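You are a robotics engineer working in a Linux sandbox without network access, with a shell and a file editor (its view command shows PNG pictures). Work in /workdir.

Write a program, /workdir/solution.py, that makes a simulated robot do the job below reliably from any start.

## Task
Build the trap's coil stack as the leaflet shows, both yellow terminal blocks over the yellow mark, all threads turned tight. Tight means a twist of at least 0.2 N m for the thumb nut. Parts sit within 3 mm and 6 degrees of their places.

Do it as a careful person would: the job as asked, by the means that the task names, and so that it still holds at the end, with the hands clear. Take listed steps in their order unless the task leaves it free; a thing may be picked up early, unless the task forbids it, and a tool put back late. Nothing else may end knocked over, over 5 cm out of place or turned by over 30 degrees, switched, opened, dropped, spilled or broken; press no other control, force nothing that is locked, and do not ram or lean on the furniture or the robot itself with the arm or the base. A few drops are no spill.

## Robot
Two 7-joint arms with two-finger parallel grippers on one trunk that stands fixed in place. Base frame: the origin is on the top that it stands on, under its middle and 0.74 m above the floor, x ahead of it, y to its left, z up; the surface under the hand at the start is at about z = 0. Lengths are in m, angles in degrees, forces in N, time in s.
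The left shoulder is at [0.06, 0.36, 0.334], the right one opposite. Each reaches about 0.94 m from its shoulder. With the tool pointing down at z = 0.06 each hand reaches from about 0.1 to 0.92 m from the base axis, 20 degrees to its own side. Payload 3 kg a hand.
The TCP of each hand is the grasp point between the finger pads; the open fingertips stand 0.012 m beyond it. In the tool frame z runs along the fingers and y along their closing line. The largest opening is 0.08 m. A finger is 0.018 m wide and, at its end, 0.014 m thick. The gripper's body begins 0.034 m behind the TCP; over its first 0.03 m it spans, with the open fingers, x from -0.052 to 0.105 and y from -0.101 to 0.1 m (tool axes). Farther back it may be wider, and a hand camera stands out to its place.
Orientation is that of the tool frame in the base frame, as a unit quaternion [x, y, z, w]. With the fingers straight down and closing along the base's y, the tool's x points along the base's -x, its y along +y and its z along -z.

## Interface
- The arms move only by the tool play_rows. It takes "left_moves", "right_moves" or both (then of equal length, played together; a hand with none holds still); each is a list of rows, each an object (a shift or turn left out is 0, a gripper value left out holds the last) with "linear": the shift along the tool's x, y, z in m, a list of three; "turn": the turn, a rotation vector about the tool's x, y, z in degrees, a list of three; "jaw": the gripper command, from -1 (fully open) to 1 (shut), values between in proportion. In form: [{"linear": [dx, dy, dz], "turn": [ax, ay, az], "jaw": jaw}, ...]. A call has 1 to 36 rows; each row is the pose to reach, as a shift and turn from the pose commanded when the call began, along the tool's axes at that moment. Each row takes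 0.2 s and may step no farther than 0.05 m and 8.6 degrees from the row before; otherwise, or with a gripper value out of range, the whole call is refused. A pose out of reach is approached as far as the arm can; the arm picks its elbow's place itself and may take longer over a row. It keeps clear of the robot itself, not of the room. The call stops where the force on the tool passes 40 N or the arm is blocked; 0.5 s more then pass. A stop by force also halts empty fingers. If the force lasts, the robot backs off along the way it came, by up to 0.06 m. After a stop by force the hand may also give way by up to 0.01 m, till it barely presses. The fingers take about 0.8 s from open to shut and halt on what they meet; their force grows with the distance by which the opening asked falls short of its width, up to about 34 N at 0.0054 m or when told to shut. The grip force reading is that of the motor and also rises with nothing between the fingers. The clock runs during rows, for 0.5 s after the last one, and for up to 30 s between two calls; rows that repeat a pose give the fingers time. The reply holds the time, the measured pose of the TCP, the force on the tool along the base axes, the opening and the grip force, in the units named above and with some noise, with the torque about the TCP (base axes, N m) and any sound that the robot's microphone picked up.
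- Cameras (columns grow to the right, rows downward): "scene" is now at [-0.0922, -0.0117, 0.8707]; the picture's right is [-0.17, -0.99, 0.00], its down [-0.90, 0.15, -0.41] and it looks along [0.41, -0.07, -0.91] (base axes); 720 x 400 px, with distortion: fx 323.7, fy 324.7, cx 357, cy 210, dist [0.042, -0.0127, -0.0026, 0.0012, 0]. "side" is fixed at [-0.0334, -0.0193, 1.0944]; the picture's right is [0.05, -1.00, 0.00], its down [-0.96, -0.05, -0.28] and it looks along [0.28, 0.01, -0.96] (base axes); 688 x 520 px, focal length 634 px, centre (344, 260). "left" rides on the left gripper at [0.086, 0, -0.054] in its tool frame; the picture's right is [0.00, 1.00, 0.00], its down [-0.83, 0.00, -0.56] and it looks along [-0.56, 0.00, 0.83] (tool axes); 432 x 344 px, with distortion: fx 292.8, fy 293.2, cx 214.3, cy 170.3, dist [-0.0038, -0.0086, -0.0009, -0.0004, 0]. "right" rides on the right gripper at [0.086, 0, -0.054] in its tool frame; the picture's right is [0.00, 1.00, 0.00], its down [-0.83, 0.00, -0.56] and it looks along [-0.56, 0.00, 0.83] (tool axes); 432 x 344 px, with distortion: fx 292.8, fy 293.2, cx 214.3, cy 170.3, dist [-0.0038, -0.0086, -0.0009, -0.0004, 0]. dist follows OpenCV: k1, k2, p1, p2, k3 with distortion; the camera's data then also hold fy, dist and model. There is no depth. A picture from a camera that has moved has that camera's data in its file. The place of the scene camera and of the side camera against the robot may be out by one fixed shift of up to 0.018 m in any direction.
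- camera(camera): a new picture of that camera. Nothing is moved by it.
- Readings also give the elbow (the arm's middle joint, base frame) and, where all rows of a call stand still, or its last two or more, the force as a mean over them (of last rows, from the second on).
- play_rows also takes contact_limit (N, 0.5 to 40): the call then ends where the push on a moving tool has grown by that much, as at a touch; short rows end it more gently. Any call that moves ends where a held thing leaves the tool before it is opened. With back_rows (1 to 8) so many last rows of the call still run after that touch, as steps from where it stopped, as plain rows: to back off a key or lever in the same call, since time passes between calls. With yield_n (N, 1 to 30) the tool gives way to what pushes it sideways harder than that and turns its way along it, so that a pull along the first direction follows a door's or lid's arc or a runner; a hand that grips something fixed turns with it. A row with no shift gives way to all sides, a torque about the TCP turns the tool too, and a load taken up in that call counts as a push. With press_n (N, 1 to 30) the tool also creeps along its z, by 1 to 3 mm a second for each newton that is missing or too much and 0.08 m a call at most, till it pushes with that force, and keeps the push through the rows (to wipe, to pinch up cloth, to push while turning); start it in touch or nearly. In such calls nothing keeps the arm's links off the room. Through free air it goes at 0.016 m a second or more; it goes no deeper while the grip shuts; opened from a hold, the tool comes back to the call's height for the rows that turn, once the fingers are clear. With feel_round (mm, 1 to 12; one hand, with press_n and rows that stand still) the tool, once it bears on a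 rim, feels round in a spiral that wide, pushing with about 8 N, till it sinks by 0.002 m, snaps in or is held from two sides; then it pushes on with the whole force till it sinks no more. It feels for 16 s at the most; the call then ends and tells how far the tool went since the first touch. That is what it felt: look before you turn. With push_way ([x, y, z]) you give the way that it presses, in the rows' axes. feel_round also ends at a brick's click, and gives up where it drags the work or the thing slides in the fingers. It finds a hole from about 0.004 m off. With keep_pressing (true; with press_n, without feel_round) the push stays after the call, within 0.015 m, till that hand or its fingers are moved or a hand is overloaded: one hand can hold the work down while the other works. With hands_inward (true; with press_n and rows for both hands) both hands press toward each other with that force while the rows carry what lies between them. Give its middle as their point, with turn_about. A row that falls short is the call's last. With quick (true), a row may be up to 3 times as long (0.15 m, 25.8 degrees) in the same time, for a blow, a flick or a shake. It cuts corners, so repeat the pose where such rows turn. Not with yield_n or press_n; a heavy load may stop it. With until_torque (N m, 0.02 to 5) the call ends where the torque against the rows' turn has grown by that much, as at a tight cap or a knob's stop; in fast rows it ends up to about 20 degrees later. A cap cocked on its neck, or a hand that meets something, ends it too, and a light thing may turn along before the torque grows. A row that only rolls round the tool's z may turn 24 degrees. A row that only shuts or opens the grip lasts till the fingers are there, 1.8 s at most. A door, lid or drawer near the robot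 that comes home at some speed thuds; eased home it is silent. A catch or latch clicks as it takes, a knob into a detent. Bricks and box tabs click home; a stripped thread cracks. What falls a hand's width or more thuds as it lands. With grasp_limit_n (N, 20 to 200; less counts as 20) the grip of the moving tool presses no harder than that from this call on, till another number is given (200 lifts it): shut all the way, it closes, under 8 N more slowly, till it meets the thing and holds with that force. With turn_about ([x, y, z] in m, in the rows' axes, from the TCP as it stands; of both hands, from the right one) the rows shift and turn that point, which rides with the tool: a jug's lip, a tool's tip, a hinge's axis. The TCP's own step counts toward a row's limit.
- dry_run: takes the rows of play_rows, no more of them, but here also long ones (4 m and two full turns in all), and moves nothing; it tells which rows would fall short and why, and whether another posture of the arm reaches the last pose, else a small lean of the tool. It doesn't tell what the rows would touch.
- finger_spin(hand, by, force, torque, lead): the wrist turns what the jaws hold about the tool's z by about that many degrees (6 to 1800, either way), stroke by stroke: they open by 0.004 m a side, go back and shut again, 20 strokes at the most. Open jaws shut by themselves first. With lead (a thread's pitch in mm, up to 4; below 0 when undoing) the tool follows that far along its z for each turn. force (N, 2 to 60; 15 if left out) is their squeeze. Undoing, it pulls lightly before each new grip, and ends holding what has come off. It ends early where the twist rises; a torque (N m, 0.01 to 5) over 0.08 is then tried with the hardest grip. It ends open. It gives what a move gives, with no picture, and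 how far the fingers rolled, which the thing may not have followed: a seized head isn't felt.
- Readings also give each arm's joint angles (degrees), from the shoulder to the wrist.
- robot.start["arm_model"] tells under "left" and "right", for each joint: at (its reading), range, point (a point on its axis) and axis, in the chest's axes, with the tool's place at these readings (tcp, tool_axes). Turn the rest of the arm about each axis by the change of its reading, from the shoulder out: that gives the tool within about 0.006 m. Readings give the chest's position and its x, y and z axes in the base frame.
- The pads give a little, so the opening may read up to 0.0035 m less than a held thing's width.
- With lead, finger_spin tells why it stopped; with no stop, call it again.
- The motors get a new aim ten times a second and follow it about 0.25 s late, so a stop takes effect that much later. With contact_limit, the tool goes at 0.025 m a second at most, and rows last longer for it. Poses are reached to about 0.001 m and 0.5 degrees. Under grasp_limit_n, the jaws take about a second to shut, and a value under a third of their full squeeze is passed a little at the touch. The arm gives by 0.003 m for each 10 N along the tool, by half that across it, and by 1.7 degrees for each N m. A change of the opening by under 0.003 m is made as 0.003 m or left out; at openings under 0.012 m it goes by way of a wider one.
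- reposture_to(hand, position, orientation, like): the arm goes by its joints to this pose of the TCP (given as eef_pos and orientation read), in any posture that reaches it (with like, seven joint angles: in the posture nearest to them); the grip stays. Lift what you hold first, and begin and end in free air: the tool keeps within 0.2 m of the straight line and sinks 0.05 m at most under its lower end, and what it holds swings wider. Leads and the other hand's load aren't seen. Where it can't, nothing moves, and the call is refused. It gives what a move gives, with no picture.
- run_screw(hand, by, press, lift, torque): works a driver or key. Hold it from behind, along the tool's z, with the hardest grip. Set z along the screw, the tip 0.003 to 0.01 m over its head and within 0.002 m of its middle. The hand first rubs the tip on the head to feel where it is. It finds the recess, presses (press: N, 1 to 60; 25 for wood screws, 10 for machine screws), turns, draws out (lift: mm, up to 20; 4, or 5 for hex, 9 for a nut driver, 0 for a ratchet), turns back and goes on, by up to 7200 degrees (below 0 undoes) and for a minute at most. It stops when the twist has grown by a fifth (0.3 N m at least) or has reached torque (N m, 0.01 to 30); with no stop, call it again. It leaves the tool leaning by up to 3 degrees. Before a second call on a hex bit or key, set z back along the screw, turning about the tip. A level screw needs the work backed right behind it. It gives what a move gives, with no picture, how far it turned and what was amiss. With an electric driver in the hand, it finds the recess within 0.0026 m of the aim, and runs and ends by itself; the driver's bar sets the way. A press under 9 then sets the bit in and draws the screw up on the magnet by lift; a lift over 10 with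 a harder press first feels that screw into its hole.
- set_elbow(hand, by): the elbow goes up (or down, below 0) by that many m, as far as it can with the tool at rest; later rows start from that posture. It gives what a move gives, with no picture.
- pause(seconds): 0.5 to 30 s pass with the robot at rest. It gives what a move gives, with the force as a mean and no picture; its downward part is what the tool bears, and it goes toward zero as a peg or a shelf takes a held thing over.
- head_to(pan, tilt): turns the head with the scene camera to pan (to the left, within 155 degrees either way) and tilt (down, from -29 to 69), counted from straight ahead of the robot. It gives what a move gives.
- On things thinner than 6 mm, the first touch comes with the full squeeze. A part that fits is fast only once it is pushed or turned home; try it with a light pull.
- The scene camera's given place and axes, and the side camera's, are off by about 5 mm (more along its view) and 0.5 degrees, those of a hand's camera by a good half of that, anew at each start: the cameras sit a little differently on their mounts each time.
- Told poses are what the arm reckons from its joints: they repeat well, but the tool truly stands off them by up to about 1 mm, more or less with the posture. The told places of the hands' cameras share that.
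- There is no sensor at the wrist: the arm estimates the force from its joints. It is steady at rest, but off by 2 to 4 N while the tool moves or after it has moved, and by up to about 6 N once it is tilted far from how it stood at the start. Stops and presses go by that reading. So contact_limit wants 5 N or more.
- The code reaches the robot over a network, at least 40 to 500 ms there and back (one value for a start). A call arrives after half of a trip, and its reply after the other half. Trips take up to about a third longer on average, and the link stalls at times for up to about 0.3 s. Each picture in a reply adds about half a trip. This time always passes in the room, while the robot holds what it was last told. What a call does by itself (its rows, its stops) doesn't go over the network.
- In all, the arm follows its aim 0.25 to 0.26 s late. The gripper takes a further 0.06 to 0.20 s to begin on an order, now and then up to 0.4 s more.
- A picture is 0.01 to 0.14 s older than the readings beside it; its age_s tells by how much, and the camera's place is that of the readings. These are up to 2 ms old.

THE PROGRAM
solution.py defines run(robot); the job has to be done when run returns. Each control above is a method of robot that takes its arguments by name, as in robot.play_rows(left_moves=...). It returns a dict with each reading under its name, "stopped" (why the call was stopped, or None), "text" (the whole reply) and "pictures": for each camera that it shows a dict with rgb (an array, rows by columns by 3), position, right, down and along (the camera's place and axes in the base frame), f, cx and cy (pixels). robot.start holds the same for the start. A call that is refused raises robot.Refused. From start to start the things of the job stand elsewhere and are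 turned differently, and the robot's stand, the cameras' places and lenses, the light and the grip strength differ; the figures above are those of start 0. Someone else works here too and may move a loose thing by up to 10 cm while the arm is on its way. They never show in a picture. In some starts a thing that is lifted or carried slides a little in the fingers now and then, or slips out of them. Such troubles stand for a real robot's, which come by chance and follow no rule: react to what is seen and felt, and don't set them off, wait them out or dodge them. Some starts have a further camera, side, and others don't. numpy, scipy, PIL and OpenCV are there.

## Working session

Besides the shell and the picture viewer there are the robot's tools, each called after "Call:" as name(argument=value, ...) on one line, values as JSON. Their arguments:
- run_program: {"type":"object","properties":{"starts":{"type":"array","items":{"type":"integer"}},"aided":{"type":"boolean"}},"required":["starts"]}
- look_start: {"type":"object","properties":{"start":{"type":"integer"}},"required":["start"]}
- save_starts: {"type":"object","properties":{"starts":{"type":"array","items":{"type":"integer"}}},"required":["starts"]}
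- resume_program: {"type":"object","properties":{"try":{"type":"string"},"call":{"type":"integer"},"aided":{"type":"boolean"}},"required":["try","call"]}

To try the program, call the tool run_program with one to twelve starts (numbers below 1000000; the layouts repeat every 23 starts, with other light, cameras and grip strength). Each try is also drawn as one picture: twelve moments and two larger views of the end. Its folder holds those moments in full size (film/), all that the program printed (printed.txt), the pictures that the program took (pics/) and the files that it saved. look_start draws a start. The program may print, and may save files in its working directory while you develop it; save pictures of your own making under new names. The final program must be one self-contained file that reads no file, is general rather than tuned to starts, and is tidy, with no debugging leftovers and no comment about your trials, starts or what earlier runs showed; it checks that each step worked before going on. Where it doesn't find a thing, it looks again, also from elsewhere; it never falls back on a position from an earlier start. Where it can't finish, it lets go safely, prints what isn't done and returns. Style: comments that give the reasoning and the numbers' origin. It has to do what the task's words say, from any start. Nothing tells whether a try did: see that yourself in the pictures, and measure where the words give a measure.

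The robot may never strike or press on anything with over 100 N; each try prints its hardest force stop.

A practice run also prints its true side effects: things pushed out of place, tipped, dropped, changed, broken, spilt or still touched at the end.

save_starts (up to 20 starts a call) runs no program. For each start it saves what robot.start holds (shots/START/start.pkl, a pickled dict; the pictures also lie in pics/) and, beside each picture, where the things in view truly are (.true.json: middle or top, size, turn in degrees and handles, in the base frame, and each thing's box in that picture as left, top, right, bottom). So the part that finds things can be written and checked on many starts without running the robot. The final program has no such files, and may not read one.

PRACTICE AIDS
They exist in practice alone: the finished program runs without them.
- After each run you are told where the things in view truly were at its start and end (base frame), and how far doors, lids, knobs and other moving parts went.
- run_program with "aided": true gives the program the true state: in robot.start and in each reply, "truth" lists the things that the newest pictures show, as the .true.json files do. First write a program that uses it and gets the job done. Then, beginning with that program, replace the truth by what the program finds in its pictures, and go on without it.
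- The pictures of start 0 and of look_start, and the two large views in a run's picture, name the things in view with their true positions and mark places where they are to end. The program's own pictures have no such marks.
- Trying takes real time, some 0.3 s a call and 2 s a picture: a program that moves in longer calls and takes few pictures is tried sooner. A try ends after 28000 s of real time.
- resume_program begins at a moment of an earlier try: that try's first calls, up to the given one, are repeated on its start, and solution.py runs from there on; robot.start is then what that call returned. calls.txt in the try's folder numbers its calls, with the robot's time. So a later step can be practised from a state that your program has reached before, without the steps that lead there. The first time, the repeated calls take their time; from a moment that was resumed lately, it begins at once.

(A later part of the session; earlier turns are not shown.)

Call:
run_program(starts=[126,116,118,127,133,117,123,129,130,132,134,135])

```text
start 126: the program ran to its end; ended at 1156 s after 340 calls; force stops 0; side effects: none; picture: runs/019_start126/film.png
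truly, at the start (base frame, m): red coil middle [0.075, 0.186, 0.011], turned 141.0 degrees; blue coil middle [0.342, -0.374, 0.011], turned -41.0 degrees; cell cradle middle [0.409, 0.226, 0.008], turned -57.0 degrees; glass cell middle [0.287, 0.38, 0.011], turned -144.0 degrees; clamp plate middle [0.162, 0.023, 0.01], turned 2.0 degrees; spacer sleeve middle [0.457, 0.007, 0.014], turned -43.0 degrees; spacer sleeve middle [0.301, 0.128, 0.014], turned 58.0 degrees; spacer sleeve middle [0.32, 0.084, 0.014], turned 87.0 degrees; spacer sleeve middle [0.256, 0.105, 0.014], turned -148.0 degrees; thumb nut middle [0.178, -0.134, 0.008], turned -33.0 degrees; thumb nut middle [0.167, -0.369, 0.008], turned 101.0 degrees; thumb nut middle [0.327, -0.208, 0.008], turned 152.0 degrees; leaflet middle [0.624, -0.021, 0.133], turned -94.0 degrees; ruler middle [0.7, 0.4, 0.002], turned -86.0 degrees
truly, at the end (base frame, m): red coil middle [0.351, -0.05, 0.025], turned -90.0 degrees; blue coil middle [0.351, -0.05, 0.08], turned -90.0 degrees; cell cradle middle [0.35, -0.049, 0.044], turned -90.0 degrees; glass cell middle [0.35, -0.049, 0.052], turned 90.0 degrees; clamp plate middle [0.35, -0.051, 0.1], turned 90.0 degrees; spacer sleeve middle [0.314, -0.097, 0.055], turned -49.0 degrees; spacer sleeve middle [0.386, -0.003, 0.055], turned 10.0 degrees; spacer sleeve middle [0.314, -0.003, 0.055], turned 55.0 degrees; spacer sleeve middle [0.387, -0.097, 0.055], turned -179.0 degrees; thumb nut middle [0.386, -0.097, 0.103], turned 4.0 degrees; thumb nut middle [0.314, -0.097, 0.103], turned -83.0 degrees; thumb nut middle [0.386, -0.003, 0.103], turned 77.0 degrees; thumb nut middle [0.314, -0.003, 0.103], turned 163.0 degrees
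The stack is built and its four nuts are tight.
end t=1156 real=1713

start 116: the program ran to its end; ended at 1149 s after 335 calls; force stops 1, the hardest at 40 N; side effects: none; picture: runs/019_start116/film.png
truly, at the start (base frame, m): red coil middle [0.378, 0.259, 0.011], turned -27.0 degrees; blue coil middle [0.502, -0.258, 0.011], turned 85.0 degrees; cell cradle middle [0.151, 0.054, 0.008], turned -107.0 degrees; glass cell middle [0.49, 0.412, 0.011], turned -120.0 degrees; clamp plate middle [0.17, -0.167, 0.01], turned 20.0 degrees; spacer sleeve middle [0.507, 0.17, 0.014], turned -79.0 degrees; spacer sleeve middle [0.275, 0.322, 0.014], turned 120.0 degrees; spacer sleeve middle [0.298, 0.389, 0.014], turned -172.0 degrees; spacer sleeve middle [0.359, 0.486, 0.014], turned -129.0 degrees; thumb nut middle [0.299, -0.074, 0.008], turned 156.0 degrees; thumb nut middle [0.342, -0.307, 0.008], turned 14.0 degrees; thumb nut middle [0.172, -0.343, 0.008], turned 174.0 degrees; thumb nut middle [0.384, -0.378, 0.008], turned -140.0 degrees; leaflet middle [0.644, 0.046, 0.133], turned -94.0 degrees; ruler middle [0.7, 0.5, 0.002], turned -86.0 degrees
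truly, at the end (base frame, m): red coil middle [0.349, 0.05, 0.025], turned -90.0 degrees; blue coil middle [0.35, 0.05, 0.08], turned -90.0 degrees; cell cradle middle [0.351, 0.049, 0.044], turned -90.0 degrees; glass cell middle [0.351, 0.049, 0.052], turned 90.0 degrees; clamp plate middle [0.351, 0.049, 0.1], turned 90.0 degrees; spacer sleeve middle [0.386, 0.003, 0.055], turned -125.0 degrees; spacer sleeve middle [0.315, 0.097, 0.055], turned -44.0 degrees; spacer sleeve middle [0.314, 0.003, 0.055], turned 69.0 degrees; spacer sleeve middle [0.386, 0.097, 0.055], turned -106.0 degrees; thumb nut middle [0.314, 0.097, 0.103], turned 170.0 degrees; thumb nut middle [0.386, 0.003, 0.103], turned 22.0 degrees; thumb nut middle [0.314, 0.003, 0.103], turned 164.0 degrees; thumb nut middle [0.386, 0.097, 0.103], turned -62.0 degrees
Trying again: the red coil slipped out of the fingers.
Trying again: the cell cradle slipped out of the fingers.
The thumb nut did not go on; aiming anew.
The thumb nut did not go on; aiming anew.
Trying again: the thumb nut needs another grip.
The stack is built and its four nuts are tight.
end t=1149 real=1769

start 118: the program ran to its end; ended at 225 s after 106 calls; force stops 0; side effects: none; picture: runs/019_start118/film.png
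truly, at the start (base frame, m): red coil middle [0.22, 0.214, 0.011], turned 135.0 degrees; blue coil middle [0.373, -0.353, 0.011], turned -23.0 degrees; cell cradle middle [0.43, 0.123, 0.008], turned 98.0 degrees; glass cell middle [0.068, 0.222, 0.011], turned 153.0 degrees; clamp plate middle [0.209, -0.295, 0.01], turned 72.0 degrees; spacer sleeve middle [0.341, 0.275, 0.014], turned 153.0 degrees; spacer sleeve middle [0.288, 0.077, 0.014], turned -115.0 degrees; spacer sleeve middle [0.147, -0.07, 0.014], turned 102.0 degrees; spacer sleeve middle [0.213, 0.078, 0.014], turned -124.0 degrees; thumb nut middle [0.493, -0.406, 0.008], turned 37.0 degrees; thumb nut middle [0.202, -0.511, 0.008], turned 61.0 degrees; thumb nut middle [0.266, -0.457, 0.008], turned -122.0 degrees; thumb nut middle [0.432, -0.233, 0.008], turned 157.0 degrees; leaflet middle [0.61, -0.107, 0.133], turned -88.0 degrees; ruler middle [0.65, 0.35, 0.002], turned -86.0 degrees; tape measure middle [0.64, -0.63, 0.033], turned -70.0 degrees
truly, at the end (base frame, m): red coil middle [0.284, -0.521, 0.019], turned -121.0 degrees; blue coil middle [0.373, -0.353, 0.011], turned -23.0 degrees; cell cradle middle [0.43, 0.123, 0.008], turned 98.0 degrees; glass cell middle [0.068, 0.222, 0.011], turned 153.0 degrees; clamp plate middle [0.209, -0.295, 0.01], turned 72.0 degrees; spacer sleeve middle [0.341, 0.275, 0.014], turned 153.0 degrees; spacer sleeve middle [0.288, 0.077, 0.014], turned -115.0 degrees; spacer sleeve middle [0.147, -0.07, 0.014], turned 102.0 degrees; spacer sleeve middle [0.213, 0.078, 0.014], turned -124.0 degrees; thumb nut middle [0.493, -0.406, 0.008], turned 37.0 degrees; thumb nut middle [0.202, -0.511, 0.008], turned 61.0 degrees; thumb nut middle [0.266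, -0.457, 0.009], turned -121.0 degrees; thumb nut middle [0.432, -0.233, 0.008], turned 157.0 degrees
Trying again: the red coil cannot go on as it is held.
Trying again: the red coil is not where it was.
Trying again: the red coil is not where it was.
Trying again: the fingers met something over the red coil.
Trying again: the red coil is not where it was.
Trying again: the fingers met something over the red coil.
Trying again: the red coil is not where it was.
Trying again: the fingers met something over the red coil.
Trying again: the fingers met something over the red coil.
Trying again: the red coil needs another grip.
Trying again: the fingers met something over the red coil.
Trying again: the red coil needs another grip.
Trying again: the red coil is not where it was.
Trying again: the red coil is not where it was.
Trying again: the red coil is not where it was.
Giving up: the red coil could not be found.
Not put on: red coil, cell cradle, glass cell, spacer sleeve, spacer sleeve, spacer sleeve, spacer sleeve, blue coil, clamp plate, thumb nut, thumb nut, thumb nut, thumb nut.
end t=225 real=317

start 127: the program ran to its end; ended at 1330 s after 493 calls; force stops 0; side effects: pressed on wally- with the arm or base; picture: runs/019_start127/film.png
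truly, at the start (base frame, m): red coil middle [0.468, 0.365, 0.011], turned -57.0 degrees; blue coil middle [0.21, -0.167, 0.011], turned -106.0 degrees; cell cradle middle [0.652, 0.249, 0.008], turned 65.0 degrees; glass cell middle [0.55, 0.649, 0.011], turned 65.0 degrees; clamp plate middle [-0.107, -0.097, 0.01], turned 121.0 degrees; spacer sleeve middle [0.504, 0.128, 0.014], turned -57.0 degrees; spacer sleeve middle [0.51, 0.522, 0.014], turned -20.0 degrees; spacer sleeve middle [0.591, 0.401, 0.014], turned 24.0 degrees; spacer sleeve middle [0.69, 0.395, 0.014], turned -77.0 degrees; thumb nut middle [0.42, 0.035, 0.008], turned -76.0 degrees; thumb nut middle [0.128, -0.102, 0.008], turned -93.0 degrees; thumb nut middle [0.008, 0.163, 0.008], turned 44.0 degrees; thumb nut middle [0.179, 0.232, 0.008], turned -93.0 degrees; leaflet middle [0.493, -0.156, 0.133], turned -136.0 degrees
truly, at the end (base frame, m): red coil middle [0.353, 0.141, 0.025], turned -135.0 degrees; blue coil middle [0.353, 0.142, 0.08], turned -135.0 degrees; cell cradle middle [0.353, 0.141, 0.044], turned 45.0 degrees; glass cell middle [0.353, 0.141, 0.052], turned 45.0 degrees; clamp plate middle [0.353, 0.141, 0.1], turned 45.0 degrees; spacer sleeve middle [0.295, 0.133, 0.055], turned -40.0 degrees; spacer sleeve middle [0.346, 0.083, 0.055], turned -98.0 degrees; spacer sleeve middle [0.412, 0.149, 0.055], turned -4.0 degrees; spacer sleeve middle [0.362, 0.2, 0.055], turned -151.0 degrees; thumb nut middle [0.361, 0.2, 0.103], turned -116.0 degrees; thumb nut middle [0.346, 0.083, 0.103], turned -11.0 degrees; thumb nut middle [0.295, 0.134, 0.103], turned -25.0 degrees; thumb nut middle [0.412, 0.149, 0.103], turned -145.0 degrees
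Looking from elsewhere: the right arm was stopped on its way: stopped (right hand): the arm was blocked (forearm on something outside); the commanded pose is now the measured one.
Looking from elsewhere: no way was found for the right arm.
Trying again: no way was found for the left arm.
Trying again: no way was found for the left arm.
Trying again: no way was found for the left arm.
Trying again: no way was found for the left arm.
Trying again: no way was found for the left arm.
Trying again: no way was found for the left arm.
Trying again: no way was found for the left arm.
Trying again: no way was found for the left arm.
Trying again: no way was found for the left arm.
Trying again: no way was found for the left arm.
Trying again: no way was found for the left arm.
Trying again: the clamp plate cannot be made out in the fingers.
Trying again: the thumb nut slipped out of the fingers.
Trying again: the thumb nut slipped out of the fingers.
Trying again: the right arm fell short of its aim.
Trying again: no way was found for the right arm.
The stack is built and its four nuts are tight.
end t=1330 real=1930

start 133: the program ran to its end; ended at 1296 s after 398 calls; force stops 0; side effects: none; picture: runs/019_start133/film.png
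truly, at the start (base frame, m): red coil middle [0.382, 0.058, 0.011], turned -12.0 degrees; blue coil middle [0.556, -0.498, 0.011], turned -103.0 degrees; cell cradle middle [0.508, 0.229, 0.008], turned 3.0 degrees; glass cell middle [0.106, 0.229, 0.011], turned 120.0 degrees; clamp plate middle [0.235, -0.323, 0.01], turned -58.0 degrees; spacer sleeve middle [0.391, 0.228, 0.014], turned 155.0 degrees; spacer sleeve middle [0.179, 0.026, 0.014], turned -159.0 degrees; spacer sleeve middle [0.258, 0.173, 0.014], turned -89.0 degrees; spacer sleeve middle [0.487, -0.013, 0.014], turned -66.0 degrees; thumb nut middle [0.48, -0.383, 0.008], turned -144.0 degrees; thumb nut middle [0.349, -0.476, 0.008], turned 65.0 degrees; thumb nut middle [0.186, -0.531, 0.008], turned 43.0 degrees; thumb nut middle [0.393, -0.383, 0.008], turned 1.0 degrees; leaflet middle [0.66, -0.132, 0.133], turned -91.0 degrees
truly, at the end (base frame, m): red coil middle [0.349, -0.149, 0.025], turned -90.0 degrees; blue coil middle [0.349, -0.149, 0.08], turned -90.0 degrees; cell cradle middle [0.35, -0.149, 0.044], turned 90.0 degrees; glass cell middle [0.35, -0.15, 0.052], turned 90.0 degrees; clamp plate middle [0.35, -0.149, 0.1], turned -90.0 degrees; spacer sleeve middle [0.314, -0.197, 0.055], turned 125.0 degrees; spacer sleeve middle [0.314, -0.102, 0.055], turned 158.0 degrees; spacer sleeve middle [0.386, -0.197, 0.055], turned -103.0 degrees; spacer sleeve middle [0.386, -0.103, 0.055], turned -53.0 degrees; thumb nut middle [0.386, -0.197, 0.103], turned -93.0 degrees; thumb nut middle [0.386, -0.103, 0.103], turned -1.0 degrees; thumb nut middle [0.314, -0.197, 0.103], turned -76.0 degrees; thumb nut middle [0.314, -0.103, 0.103], turned 8.0 degrees
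Trying again: the cell cradle cannot go on as it is held.
The glass cell did not go on; aiming anew.
The glass cell did not go on; aiming anew.
The glass cell did not go on; aiming anew.
Trying again: the glass cell does not go on.
Trying again: the jaws shut to 0 mm, which is not a spacer sleeve.
Trying again: the thumb nut slipped out of the fingers.
Trying again: no way was found for the right arm.
The stack is built and its four nuts are tight.
end t=1296 real=1823

start 117: the program ran to its end; ended at 1228 s after 368 calls; force stops 0; side effects: none; picture: runs/019_start117/film.png
truly, at the start (base frame, m): red coil middle [0.149, 0.107, 0.011], turned 170.0 degrees; blue coil middle [0.459, -0.137, 0.011], turned -17.0 degrees; cell cradle middle [0.397, 0.384, 0.008], turned -78.0 degrees; glass cell middle [0.466, 0.555, 0.011], turned -150.0 degrees; clamp plate middle [0.289, -0.078, 0.01], turned -84.0 degrees; spacer sleeve middle [0.244, 0.45, 0.014], turned 143.0 degrees; spacer sleeve middle [0.287, 0.283, 0.014], turned -151.0 degrees; spacer sleeve middle [0.547, 0.559, 0.014], turned 125.0 degrees; thumb nut middle [0.404, -0.249, 0.008], turned 171.0 degrees; thumb nut middle [0.155, -0.06, 0.008], turned 131.0 degrees; thumb nut middle [0.212, -0.196, 0.008], turned 166.0 degrees; thumb nut middle [0.269, 0.025, 0.008], turned 136.0 degrees; leaflet middle [0.664, 0.149, 0.133], turned -90.0 degrees; ruler middle [0.7, 0.6, 0.002], turned -86.0 degrees
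truly, at the end (base frame, m): red coil middle [0.35, 0.15, 0.025], turned -90.0 degrees; blue coil middle [0.351, 0.15, 0.08], turned -90.0 degrees; cell cradle middle [0.351, 0.149, 0.044], turned -90.0 degrees; glass cell middle [0.351, 0.149, 0.052], turned 90.0 degrees; clamp plate middle [0.35, 0.15, 0.1], turned -89.0 degrees; spacer sleeve middle [0.314, 0.197, 0.055], turned -141.0 degrees; spacer sleeve middle [0.386, 0.197, 0.055], turned -166.0 degrees; spacer sleeve middle [0.386, 0.103, 0.055], turned 85.0 degrees; thumb nut middle [0.386, 0.103, 0.103], turned -103.0 degrees; thumb nut middle [0.314, 0.103, 0.103], turned -137.0 degrees; thumb nut middle [0.386, 0.197, 0.103], turned 121.0 degrees; thumb nut middle [0.314, 0.197, 0.103], turned 161.0 degrees
Trying again: the glass cell slipped out of the fingers.
Looking from elsewhere: no way was found for the left arm.
Trying again: neither arm can reach the spacer sleeve.
Looking from elsewhere: no way was found for the left arm.
The stack is built and its four nuts are tight.
end t=1228 real=1810

start 123: the program ran to its end; ended at 1170 s after 314 calls; force stops 0; side effects: none; picture: runs/019_start123/film.png
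truly, at the start (base frame, m): red coil middle [0.184, -0.227, 0.011], turned -60.0 degrees; blue coil middle [0.392, -0.459, 0.011], turned 22.0 degrees; cell cradle middle [0.154, -0.017, 0.008], turned -179.0 degrees; glass cell middle [0.214, 0.309, 0.011], turned -25.0 degrees; clamp plate middle [0.204, -0.457, 0.01], turned 131.0 degrees; spacer sleeve middle [0.289, 0.3, 0.014], turned -10.0 degrees; spacer sleeve middle [0.454, -0.047, 0.014], turned -125.0 degrees; spacer sleeve middle [0.367, -0.006, 0.014], turned 107.0 degrees; spacer sleeve middle [0.278, -0.032, 0.014], turned 57.0 degrees; thumb nut middle [0.506, -0.417, 0.008], turned -109.0 degrees; thumb nut middle [0.27, -0.625, 0.008], turned -61.0 degrees; thumb nut middle [0.323, -0.312, 0.008], turned 164.0 degrees; leaflet middle [0.646, -0.115, 0.133], turned -94.0 degrees
truly, at the end (base frame, m): red coil middle [0.35, -0.151, 0.025], turned -90.0 degrees; blue coil middle [0.35, -0.15, 0.08], turned -90.0 degrees; cell cradle middle [0.351, -0.149, 0.044], turned -90.0 degrees; glass cell middle [0.351, -0.15, 0.052], turned -91.0 degrees; clamp plate middle [0.35, -0.149, 0.1], turned -90.0 degrees; spacer sleeve middle [0.386, -0.197, 0.055], turned -25.0 degrees; spacer sleeve middle [0.315, -0.103, 0.055], turned -141.0 degrees; spacer sleeve middle [0.387, -0.103, 0.055], turned 77.0 degrees; spacer sleeve middle [0.315, -0.196, 0.055], turned -4.0 degrees; thumb nut middle [0.386, -0.197, 0.103], turned -41.0 degrees; thumb nut middle [0.314, -0.197, 0.103], turned 30.0 degrees; thumb nut middle [0.314, -0.103, 0.103], turned -6.0 degrees; thumb nut middle [0.386, -0.103, 0.103], turned 174.0 degrees
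Trying again: the clamp plate slipped out of the fingers.
The stack is built and its four nuts are tight.
end t=1169 real=1762

start 129: the program ran to its end; ended at 1039 s after 272 calls; force stops 0; side effects: none; picture: runs/019_start129/film.png
truly, at the start (base frame, m): red coil middle [0.138, 0.167, 0.011], turned 170.0 degrees; blue coil middle [0.468, -0.22, 0.011], turned -83.0 degrees; cell cradle middle [0.39, 0.23, 0.008], turned -84.0 degrees; glass cell middle [0.416, 0.47, 0.011], turned 39.0 degrees; clamp plate middle [0.181, -0.083, 0.01], turned 173.0 degrees; spacer sleeve middle [0.334, 0.467, 0.014], turned 120.0 degrees; spacer sleeve middle [0.234, 0.238, 0.014], turned 177.0 degrees; spacer sleeve middle [0.231, 0.068, 0.014], turned -3.0 degrees; spacer sleeve middle [0.288, 0.235, 0.014], turned 85.0 degrees; thumb nut middle [0.307, -0.329, 0.008], turned 124.0 degrees; thumb nut middle [0.478, -0.031, 0.008], turned 29.0 degrees; thumb nut middle [0.415, -0.091, 0.008], turned 116.0 degrees; thumb nut middle [0.245, -0.324, 0.008], turned -24.0 degrees; leaflet middle [0.657, 0.114, 0.133], turned -89.0 degrees
truly, at the end (base frame, m): red coil middle [0.351, 0.051, 0.025], turned -90.0 degrees; blue coil middle [0.35, 0.05, 0.08], turned -90.0 degrees; cell cradle middle [0.35, 0.049, 0.044], turned -90.0 degrees; glass cell middle [0.35, 0.05, 0.052], turned -91.0 degrees; clamp plate middle [0.35, 0.05, 0.1], turned -90.0 degrees; spacer sleeve middle [0.313, 0.003, 0.055], turned 74.0 degrees; spacer sleeve middle [0.386, 0.096, 0.055], turned 133.0 degrees; spacer sleeve middle [0.314, 0.097, 0.055], turned -17.0 degrees; spacer sleeve middle [0.386, 0.003, 0.055], turned 70.0 degrees; thumb nut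 middle [0.386, 0.003, 0.103], turned 63.0 degrees; thumb nut middle [0.386, 0.097, 0.103], turned 72.0 degrees; thumb nut middle [0.314, 0.097, 0.103], turned 108.0 degrees; thumb nut middle [0.314, 0.003, 0.103], turned -29.0 degrees
The stack is built and its four nuts are tight.
end t=1038 real=1518

start 130: the program ran to its end; ended at 1163 s after 301 calls; force stops 0; side effects: none; picture: runs/019_start130/film.png
truly, at the start (base frame, m): red coil middle [0.266, 0.568, 0.011], turned 133.0 degrees; blue coil middle [0.141, -0.013, 0.011], turned 7.0 degrees; cell cradle middle [0.432, 0.34, 0.008], turned 103.0 degrees; glass cell middle [0.417, 0.613, 0.011], turned 66.0 degrees; clamp plate middle [0.155, 0.189, 0.01], turned -123.0 degrees; spacer sleeve middle [0.206, 0.311, 0.014], turned -23.0 degrees; spacer sleeve middle [0.407, 0.499, 0.014], turned 11.0 degrees; spacer sleeve middle [0.328, 0.282, 0.014], turned -39.0 degrees; spacer sleeve middle [0.462, 0.477, 0.014], turned 0.0 degrees; thumb nut middle [0.517, -0.237, 0.008], turned -49.0 degrees; thumb nut middle [0.255, 0.005, 0.008], turned -97.0 degrees; thumb nut middle [0.269, -0.096, 0.008], turned -163.0 degrees; thumb nut middle [0.498, -0.037, 0.008], turned -81.0 degrees; leaflet middle [0.66, 0.085, 0.133], turned -89.0 degrees
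truly, at the end (base frame, m): red coil middle [0.35, 0.15, 0.025], turned -90.0 degrees; blue coil middle [0.35, 0.151, 0.08], turned -90.0 degrees; cell cradle middle [0.35, 0.149, 0.044], turned 90.0 degrees; glass cell middle [0.35, 0.149, 0.052], turned -90.0 degrees; clamp plate middle [0.351, 0.151, 0.1], turned -90.0 degrees; spacer sleeve middle [0.314, 0.104, 0.055], turned -52.0 degrees; spacer sleeve middle [0.386, 0.198, 0.055], turned -19.0 degrees; spacer sleeve middle [0.314, 0.198, 0.055], turned -83.0 degrees; spacer sleeve middle [0.386, 0.103, 0.055], turned -28.0 degrees; thumb nut middle [0.386, 0.103, 0.103], turned -74.0 degrees; thumb nut middle [0.386, 0.197, 0.103], turned 115.0 degrees; thumb nut middle [0.314, 0.103, 0.103], turned 102.0 degrees; thumb nut middle [0.314, 0.197, 0.103], turned 15.0 degrees
Trying again: the jaws shut to 0 mm, which is not a cell cradle.
The stack is built and its four nuts are tight.
end t=1163 real=1673

start 132: the program ran to its end; ended at 1074 s after 280 calls; force stops 0; side effects: none; picture: runs/019_start132/film.png
truly, at the start (base frame, m): red coil middle [0.163, -0.04, 0.011], turned -133.0 degrees; blue coil middle [0.4, -0.15, 0.011], turned 67.0 degrees; cell cradle middle [0.337, 0.292, 0.008], turned 63.0 degrees; glass cell middle [0.361, 0.536, 0.011], turned 96.0 degrees; clamp plate middle [0.42, -0.311, 0.01], turned -94.0 degrees; spacer sleeve middle [0.248, 0.416, 0.014], turned -178.0 degrees; spacer sleeve middle [0.519, 0.448, 0.014], turned -77.0 degrees; spacer sleeve middle [0.483, 0.381, 0.014], turned 44.0 degrees; spacer sleeve middle [0.183, 0.441, 0.014], turned -15.0 degrees; thumb nut middle [0.389, -0.489, 0.008], turned 51.0 degrees; thumb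 nut middle [0.214, -0.198, 0.008], turned 103.0 degrees; thumb nut middle [0.29, -0.108, 0.008], turned -100.0 degrees; thumb nut middle [0.204, -0.273, 0.008], turned 61.0 degrees; leaflet middle [0.644, 0.03, 0.133], turned -95.0 degrees; tape measure middle [0.69, -0.48, 0.033], turned -70.0 degrees
truly, at the end (base frame, m): red coil middle [0.35, 0.05, 0.025], turned -90.0 degrees; blue coil middle [0.351, 0.051, 0.08], turned -90.0 degrees; cell cradle middle [0.35, 0.049, 0.044], turned 90.0 degrees; glass cell middle [0.351, 0.05, 0.052], turned -90.0 degrees; clamp plate middle [0.351, 0.05, 0.1], turned -90.0 degrees; spacer sleeve middle [0.314, 0.097, 0.055], turned -145.0 degrees; spacer sleeve middle [0.386, 0.003, 0.055], turned -167.0 degrees; spacer sleeve middle [0.386, 0.097, 0.055], turned 9.0 degrees; spacer sleeve middle [0.314, 0.003, 0.055], turned -135.0 degrees; thumb nut middle [0.386, 0.097, 0.103], turned 56.0 degrees; thumb nut middle [0.314, 0.097, 0.103], turned 155.0 degrees; thumb nut middle [0.386, 0.003, 0.103], turned -105.0 degrees; thumb nut middle [0.314, 0.003, 0.103], turned 75.0 degrees
The stack is built and its four nuts are tight.
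end t=1074 real=1557

start 134: the program ran to its end; ended at 1238 s after 373 calls; force stops 0; side effects: none; picture: runs/019_start134/film.png
truly, at the start (base frame, m): red coil middle [0.116, 0.176, 0.011], turned -7.0 degrees; blue coil middle [0.351, -0.205, 0.011], turned -108.0 degrees; cell cradle middle [0.416, 0.174, 0.008], turned -97.0 degrees; glass cell middle [0.381, 0.304, 0.011], turned -46.0 degrees; clamp plate middle [0.138, -0.062, 0.01], turned -104.0 degrees; spacer sleeve middle [0.26, 0.234, 0.014], turned 18.0 degrees; spacer sleeve middle [0.292, 0.305, 0.014], turned -74.0 degrees; spacer sleeve middle [0.222, 0.467, 0.014], turned -39.0 degrees; spacer sleeve middle [0.333, 0.161, 0.014], turned -85.0 degrees; thumb nut middle [0.014, -0.103, 0.008], turned -81.0 degrees; thumb nut middle [0.4, -0.33, 0.008], turned -160.0 degrees; thumb nut middle [0.23, -0.398, 0.008], turned 58.0 degrees; thumb nut middle [0.486, -0.292, 0.008], turned 179.0 degrees; leaflet middle [0.597, -0.016, 0.133], turned -91.0 degrees; ruler middle [0.65, 0.45, 0.002], turned -86.0 degrees
truly, at the end (base frame, m): red coil middle [0.3, 0.0, 0.025], turned -89.0 degrees; blue coil middle [0.3, 0.0, 0.08], turned -90.0 degrees; cell cradle middle [0.3, 0.001, 0.044], turned -90.0 degrees; glass cell middle [0.3, 0.001, 0.052], turned -90.0 degrees; clamp plate middle [0.301, -0.001, 0.1], turned -90.0 degrees; spacer sleeve middle [0.336, 0.046, 0.055], turned -11.0 degrees; spacer sleeve middle [0.264, -0.047, 0.055], turned -71.0 degrees; spacer sleeve middle [0.264, 0.046, 0.055], turned -159.0 degrees; spacer sleeve middle [0.337, -0.047, 0.055], turned -84.0 degrees; thumb nut middle [0.336, 0.047, 0.103], turned -37.0 degrees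; thumb nut middle [0.336, -0.047, 0.103], turned -122.0 degrees; thumb nut middle [0.264, -0.047, 0.103], turned 26.0 degrees; thumb nut middle [0.264, 0.047, 0.103], turned 81.0 degrees
The red coil did not go on; aiming anew.
Trying again: the jaws shut to 0 mm, which is not a glass cell.
Trying again: the glass cell is not where it was.
Trying again: no way was found for the left arm.
Trying again: no way was found for the left arm.
Trying again: the thumb nut slipped out of the fingers.
The stack is built and its four nuts are tight.
end t=1238 real=1796

start 135: the program ran to its end; ended at 182 s after 73 calls; force stops 0; side effects: none; picture: runs/019_start135/film.png
truly, at the start (base frame, m): red coil middle [0.152, 0.059, 0.011], turned -12.0 degrees; blue coil middle [0.411, -0.296, 0.011], turned -98.0 degrees; cell cradle middle [0.577, 0.27, 0.008], turned -64.0 degrees; glass cell middle [0.369, 0.113, 0.011], turned -69.0 degrees; clamp plate middle [0.132, -0.153, 0.01], turned 37.0 degrees; spacer sleeve middle [0.322, 0.179, 0.014], turned -135.0 degrees; spacer sleeve middle [0.447, 0.367, 0.014], turned 31.0 degrees; spacer sleeve middle [0.184, 0.184, 0.014], turned -115.0 degrees; spacer sleeve middle [0.45, 0.269, 0.014], turned -137.0 degrees; thumb nut middle [0.288, -0.436, 0.008], turned -72.0 degrees; thumb nut middle [0.495, -0.54, 0.008], turned -8.0 degrees; thumb nut middle [0.437, -0.446, 0.008], turned 41.0 degrees; thumb nut middle [0.26, -0.561, 0.008], turned -66.0 degrees; leaflet middle [0.6, -0.137, 0.133], turned -89.0 degrees; tape measure middle [0.69, -0.58, 0.033], turned -70.0 degrees
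truly, at the end (base frame, m): red coil middle [0.351, -0.05, 0.025], turned -90.0 degrees; blue coil middle [0.411, -0.296, 0.011], turned -98.0 degrees; cell cradle middle [0.604, 0.349, 0.008], turned -62.0 degrees; glass cell middle [0.369, 0.113, 0.011], turned -69.0 degrees; clamp plate middle [0.132, -0.153, 0.01], turned 37.0 degrees; spacer sleeve middle [0.322, 0.179, 0.014], turned -135.0 degrees; spacer sleeve middle [0.447, 0.367, 0.014], turned 31.0 degrees; spacer sleeve middle [0.184, 0.184, 0.014], turned -115.0 degrees; spacer sleeve middle [0.45, 0.269, 0.014], turned -137.0 degrees; thumb nut middle [0.288, -0.436, 0.008], turned -72.0 degrees; thumb nut middle [0.495, -0.54, 0.008], turned -8.0 degrees; thumb nut middle [0.437, -0.446, 0.008], turned 41.0 degrees; thumb nut middle [0.26, -0.561, 0.008], turned -66.0 degrees
Trying again: the jaws shut to 0 mm, which is not a cell cradle.
Trying again: neither arm can reach the cell cradle.
Trying again: neither arm can reach the cell cradle.
Trying again: neither arm can reach the cell cradle.
Trying again: neither arm can reach the cell cradle.
Trying again: neither arm can reach the cell cradle.
Trying again: neither arm can reach the cell cradle.
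Trying again: neither arm can reach the cell cradle.
Trying again: neither arm can reach the cell cradle.
Trying again: neither arm can reach the cell cradle.
Trying again: neither arm can reach the cell cradle.
Trying again: neither arm can reach the cell cradle.
Trying again: neither arm can reach the cell cradle.
Trying again: neither arm can reach the cell cradle.
Trying again: neither arm can reach the cell cradle.
Giving up: the cell cradle could not be found.
Not put on: cell cradle, glass cell, spacer sleeve, spacer sleeve, spacer sleeve, spacer sleeve, blue coil, clamp plate, thumb nut, thumb nut, thumb nut, thumb nut.
end t=181 real=263
```

```bash
cd /workdir; sed -n '18,75p' runs/019_start118/log.txt | cut -c1-330
```

```text
[  39.4|    52] #16 repost r  p=[277.5 -62.9 225.9] F=[0.3, 0.0, -1.7] gap=80.0/0.0 dq=2.2 q=[ 41. -15.  22. 150. -18.  58. -47.]  
[  39.4|    53] #17 camera right
[  39.4|    54]   calibrate (20.0s) right mount [-1.26  3.18  0.25  0.28 -0.2   0.42] base [ 299.69 -100.  ] -90.32
[  39.4|    67]   note (13.1s) cradle 424.7,119.7,98 m0.78; blue 370.2,-347.1,-23 m0.59; red 218.3,206.9,135 m0.59; clamp 209.1,-290.8,72 m0.32; sleeve 212.1,75.0,-0 m0.49; cell 69.9,214.5,153 m0.49; sleeve 285.7,73.6,0 m0.48; sleeve 337.8,267.1,0 m0.48; sleeve 147.4,-70.8,0 m0.36; nut 488.5,-398.7,0 m0.35; nut 427.7,-229.4,-0 m
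[  39.4|    68]   choose_pick (0.7s) right red coil at [218.3  206.91] tilt 0 cost 3.19
[  47.5|    73] #18 repost r  p=[218.2 207.   88.2] F=[-0.3, -1.0, 0.2] gap=80.0/0.0 dq=1.5 q=[ 71.  28.   4. 119.  -3.  33.  32.]  
[  47.5|    74] #19 camera right
[  47.5|    76]   note (1.8s) red 220.4,214.4,134 m0.62; sleeve 342.5,274.6,-0 m0.71
[  50.6|    78] #20 play_r r  p=[220.5 214.9  54.1] F=[-1.1, -0.9, -0.5] gap=80.0/0.1   
[  53.6|    81] #21 play_r r {'contact_limit': 7} p=[220.7 214.2  18.8] F=[-1.6, -2.7, 0.0] gap=80.0/0.0   
[  55.2|    83] #22 play_r r {'grasp_limit_n': 200} p=[220.7 214.1  18.8] F=[-0.8, -2.4, 1.6] gap=73.8/29.9   
[  56.5|    85] #23 play_r r  p=[220.1 214.3  88.2] F=[-1.3, -1.0, -4.7] gap=73.8/29.8   
[  56.5|    85]   choose_entry (0.1s) cost 3.12 turn 0 drop 0.0
[  61.6|    91] #24 repost r  p=[299.6 -99.4 146.5] F=[-0.6, -1.0, -4.4] gap=73.8/29.9 dq=1.2 q=[  11.  -14.   41.  164.   20.   28. -146.]  
[  61.6|    93] #25 camera right
[  61.6|    93]   grip red coil [-0.2  -0.01 -0.82  0.04 -0.2   0.2 ] share~0.67
[  61.6|    93]   refine check_base [-0.    0.33  0.46 -0.    0.   -0.04] share 0.97
[  61.6|    93] PRINT Trying again: the red coil cannot go on as it is held.
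[  63.1|    94] #26 play_r r  p=[299.2 -99.9 157.7] F=[-0.2, -1.1, -4.4] gap=73.8/30.1   
[  63.1|    95]   choose_pick (0.5s) right red coil at [ 280. -520.] tilt 0 cost 3.61
[  66.5|   100] #27 repost r  p=[ 473.8 -280.1  134.3] F=[-1.2, -0.3, -2.5] gap=73.8/29.9 dq=8.5 q=[  13.    2.  -11.  158.  -56.    3. -103.]  
[  66.5|   101] REFUSED reposture_to it found no way there; nothing moved [   4.    1.   -2.  158.  -56.    3. -103.] -> [  15.   20.  -62.  152. -134.  -25.  -59.]
[  66.5|   101]   route (0.0s) 3 postures
[  66.5|   103] REFUSED reposture_to it found no way there; nothing moved [   4.    1.   -2.  158.  -56.    3. -103.] -> [   6.   19.  -87.  150. -144.  -30.  -68.]
[  66.5|   103]   route (0.0s) 3 postures
[  69.1|   105] #28 repost r  p=[ 489.6 -168.3  147.9] F=[-0.9, -2.5, -3.5] gap=73.8/30.4 dq=7.1 q=[ 20.   5.  -4. 148. -75.   6. -89.]  
[  69.1|   106] REFUSED reposture_to it found no way there; nothing moved [ 13.   5.   3. 148. -76.   6. -89.] -> [  15.   20.  -62.  152. -134.  -25.  -59.]
[  69.1|   106]   route (0.0s) 3 postures
[  70.9|   108] #29 repost r  p=[ 483.3 -359.1  101.5] F=[-1.8, -1.3, -3.9] gap=73.8/30.4 dq=2.0 q=[ 12.  11. -22. 149. -95.  -2. -78.]  
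[  72.9|   111] #30 repost r  p=[ 279.9 -520.4   87.6] F=[-0.9, -1.1, -3.5] gap=73.8/29.6 dq=0.5 q=[  15.   20.  -62.  152. -134.  -25.  -59.]  
[  74.8|   114] #31 play_r r  p=[ 280.7 -520.2   42.7] F=[-0.6, -1.3, -4.5] gap=73.8/30.1   
[  76.6|   117] #32 play_r r {'contact_limit': 7} p=[ 280.6 -520.7   27.7] F=[-1.4, -1.0, -3.8] gap=73.8/29.4   row 5: TOUCH
[  77.7|   118] #33 play_r r {'contact_limit': 7} p=[ 280.6 -520.6   27.7] F=[-1.3, 0.2, -3.2] gap=73.8/30.3   row 2: TOUCH
[  78.8|   120] #34 play_r r {'contact_limit': 7} p=[ 281.  -520.6   27.6] F=[-0.6, -0.8, -3.2] gap=73.8/29.8   row 2: TOUCH
[  79.7|   122] #35 play_r r  p=[ 280.5 -519.8   28. ] F=[0.2, -1.7, -0.2] gap=80.0/0.1   
[  81.0|   123] #36 play_r r  p=[ 279.4 -519.    87.9] F=[-1.1, -0.5, -1.3] gap=80.0/0.0   
[  81.0|   124]   choose_pick (0.7s) right red coil at [ 280. -520.] tilt 0 cost 3.36
[  82.4|   125] #37 repost r  p=[ 280.3 -520.1   87.8] F=[-1.4, -0.9, -0.2] gap=80.0/0.1 dq=1.4 q=[  11.   18.  -58.  151. -139.  -24.  -53.]  
[  82.4|   126] #38 camera right
[  82.4|   127]   note (1.4s) nut 200.0,-510.3,-0 m0.37
[  82.4|   127] PRINT Trying again: the red coil is not where it was.
[  88.3|   132] #39 repost r  p=[ 318.5 -541.7  185. ] F=[-0.7, -0.9, -0.5] gap=80.0/0.1 dq=0.6 q=[-20. -11. -14. 153.  -5.  64.  -0.]  
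[  88.3|   133] #40 camera right
[  88.3|   136]   note (2.3s) red 283.1,-521.6,-122 m0.30; nut 200.8,-510.4,0 m0.24
[  88.3|   137]   choose_pick (0.1s) right red coil at [ 283.15 -521.6 ] tilt 0 cost 1.85
[  95.1|   142] #41 repost r  p=[ 283.4 -521.9   88.1] F=[0.1, -1.8, -0.3] gap=80.0/0.1 dq=1.4 q=[  12.   19.  -58.  151. -138.  -25.  -40.]  
[  95.1|   143] #42 camera right
[  95.1|   145]   note (1.8s) nut 200.5,-510.1,-0 m0.33
[  95.1|   145] PRINT Trying again: the red coil is not where it was.
[ 100.9|   150] #43 repost r  p=[ 321.7 -499.2  184.7] F=[0.0, -1.3, -1.0] gap=80.0/0.0 dq=0.3 q=[  0. -21. -20. 162. -30.  59. -28.]  
[ 100.9|   151] #44 camera right
[ 100.9|   154]   note (2.3s) red 283.2,-521.3,-123 m0.37; nut 201.1,-510.3,0 m0.28
[ 100.9|   155]   choose_pick (0.2s) right red coil at [ 283.23 -521.28] tilt 15 cost 2.01
[ 106.1|   158] #45 repost r  p=[ 292.3 -526.2   89.9] F=[-0.8, -1.9, 0.2] gap=80.0/0.2 dq=3.8 q=[-11.  -4. -26. 167.  -5.  32.   1.]  
[ 106.1|   159] #46 camera right
[ 106.1|   162]   note (2.3s) red 282.2,-520.6,-122 m0.24; nut 201.6,-510.5,-0 m0.32
[ 109.1|   164] #47 play_r r  p=[ 285.7 -523.5   54.8] F=[-1.9, -0.6, 0.1] gap=80.0/0.0   
[ 111.9|   166] #48 play_r r {'contact_limit': 7} p=[ 283.6 -521.3   26. ] F=[-0.3, -1.1, 0.2] gap=80.0/0.1   row 10: TOUCH
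```

```bash
cd /workdir; grep -n "blocked" -B22 -A14 runs/019_start127/log.txt | head -60 | cut -c1-260
```

```text
220-[ 257.5|   359] #153 repost r  p=[641.   30.1 301.4] F=[2.1, 0.5, 0.2] gap=30.2/0.0 dq=2.5 q=[ 33.  24.   7.  94. -33.  57. -67.]  
221-[ 259.9|   361] #154 repost r  p=[248.2 277.  267.9] F=[0.2, -1.0, 0.5] gap=30.2/0.1 dq=0.2 q=[ 42.  28.  37.  95. -19.  63. -65.]  
222-[ 259.9|   362] #155 camera right
223-[ 259.9|   362]   note (0.2s) nut 8.2,161.8,-0 m0.58; nut 179.4,231.5,0 m0.54
224-[ 262.6|   365] #156 repost r  p=[394.9 129.8 267.5] F=[0.6, 0.3, 0.6] gap=30.2/0.0 dq=0.9 q=[ 34.  12.  23. 114.  -6.  55. -91.]  
225-[ 262.6|   366] #157 camera right
226-[ 262.6|   366]   note (0.6s) nut 179.7,231.1,-0 m0.52
227-[ 265.1|   369] #158 repost r  p=[473.4 -59.9 267.6] F=[0.1, 0.0, 1.4] gap=30.2/0.2 dq=3.7 q=[ 19.  -2.  17. 131.   1.  51. -54.]  
228-[ 265.1|   370] #159 camera right
229-[ 265.1|   371]   note (0.3s) nut 179.1,230.5,-0 m0.57; nut 420.0,33.9,-0 m0.43
230-[ 268.3|   374] #160 repost r  p=[ 309.6 -128.1  276.4] F=[1.0, -1.1, 1.8] gap=30.2/0.0 dq=1.9 q=[ 23. -18.  22. 143.  -0.  78. -17.]  
231-[ 268.3|   375] #161 camera right
232-[ 268.3|   375]   note (0.2s) nut 419.4,34.0,0 m0.55; nut 127.4,-102.4,0 m0.18
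233-[ 270.8|   378] #162 repost r  p=[176.3   6.7 276.6] F=[0.4, -1.8, 1.4] gap=30.2/0.0 dq=1.4 q=[ 50. -13.  15. 139.  18.  75.  27.]  
234-[ 270.8|   378] #163 camera right
235-[ 270.8|   379]   note (0.2s) nut 6.7,163.0,-0 m0.59; nut 127.4,-102.6,-0 m0.52; nut 178.3,232.2,0 m0.51
236-[ 270.8|   379]   route (0.2s) 4 postures
237-[ 270.8|   380] REFUSED reposture_to it found no way there; nothing moved [ 49. -12.  16. 139.  18.  76.  26.] -> [ 34. -76.   1. 135.   7. 118.   1.]
238-[ 270.8|   381]   route (1.2s) 17 postures
239-[ 273.8|   383] #164 repost r  p=[160.  -18.2 242.1] F=[0.4, -0.3, 1.9] gap=30.2/0.1 dq=0.2 q=[ 36. -12.  29. 142.  20.  76.  28.]  
240-[ 275.3|   384] #165 repost r  p=[182.8 -43.7 269.6] F=[0.3, -0.9, 1.1] gap=30.2/0.0 dq=0.4 q=[ 34. -37.  31. 159.  31.  60.  32.]  
241-[ 276.6|   385] #166 repost r  p=[ 243.4 -163.5  259.9] F=[1.1, -0.7, 0.4] gap=30.2/0.0 dq=0.3 q=[ 32. -51.  21. 171.  11.  60.  26.]  
242:[ 280.5|   389] #167 repost r  p=[ 159.4 -124.3  478.2] F=[1.7, 0.8, -2.0] gap=30.2/0.1 dq=42.7 q=[ 45. -79.  16. 154.   9.  73.  45.]  stopped: the arm was blocked (forearm on something outside)
243:[ 280.5|   389] PRINT Looking from elsewhere: the right arm was stopped on its way: stopped (right hand): the arm was blocked (forearm on something outside); the commanded pose is now the measured one.
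244-[ 280.5|   389]   route (0.0s) 3 postures
245-[ 282.0|   391] #168 repost r  p=[ 159.2 -124.5  557.9] F=[-1.0, 1.4, -0.8] gap=30.2/0.1 dq=4.6 q=[ 88. -65.  -1. 141. -25.  87.  74.]  
246-[ 282.0|   391] REFUSED reposture_to it found no way there; nothing moved [ 83. -65.   1. 141. -22.  86.  71.] -> [ 11. -53.  83. 125.  55.  74.  68.]
247-[ 282.0|   391]   route (0.0s) 3 postures
248-[ 283.5|   392] #169 repost r  p=[  16.9 -104.4  655.6] F=[1.7, 1.8, -2.0] gap=30.2/0.1 dq=6.5 q=[ 77. -67.  19. 131. -10.  80.  70.]  
249-[ 283.5|   393] REFUSED reposture_to it found no way there; nothing moved [ 83. -65.  17. 130. -15.  81.  75.] -> [ 11. -53.  83. 125.  55.  74.  68.]
250-[ 283.5|   393]   route (0.0s) 3 postures
251-[ 283.5|   393] REFUSED reposture_to it found no way there; nothing moved [ 83. -65.  17. 130. -15.  81.  75.] -> [ 58. -62.  44. 132.  14.  71.  60.]
252-[ 283.5|   393]   route (0.0s) 3 postures
253-[ 286.0|   395] #170 repost r  p=[-239.8   73.8  394.2] F=[-0.2, 0.5, -0.6] gap=30.2/0.0 dq=1.3 q=[ 38. -54.  70. 120.  43.  73.  74.]  
254-[ 286.0|   395] REFUSED reposture_to it found no way there; nothing moved [ 38. -53.  70. 120.  42.  73.  74.] -> [ 11. -53.  83. 125.  55.  74.  68.]
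255-[ 286.0|   395] PRINT Looking from elsewhere: no way was found for the right arm.
256-[ 286.0|   396]   route (0.3s) 3 postures
257-[ 288.8|   398] #171 repost r  p=[-106.9 -387.7  790.5] F=[1.0, 2.5, -2.2] gap=30.2/0.0 dq=25.0 q=[ 45. -79.   8.  83.  11. 126.  41.]  
```

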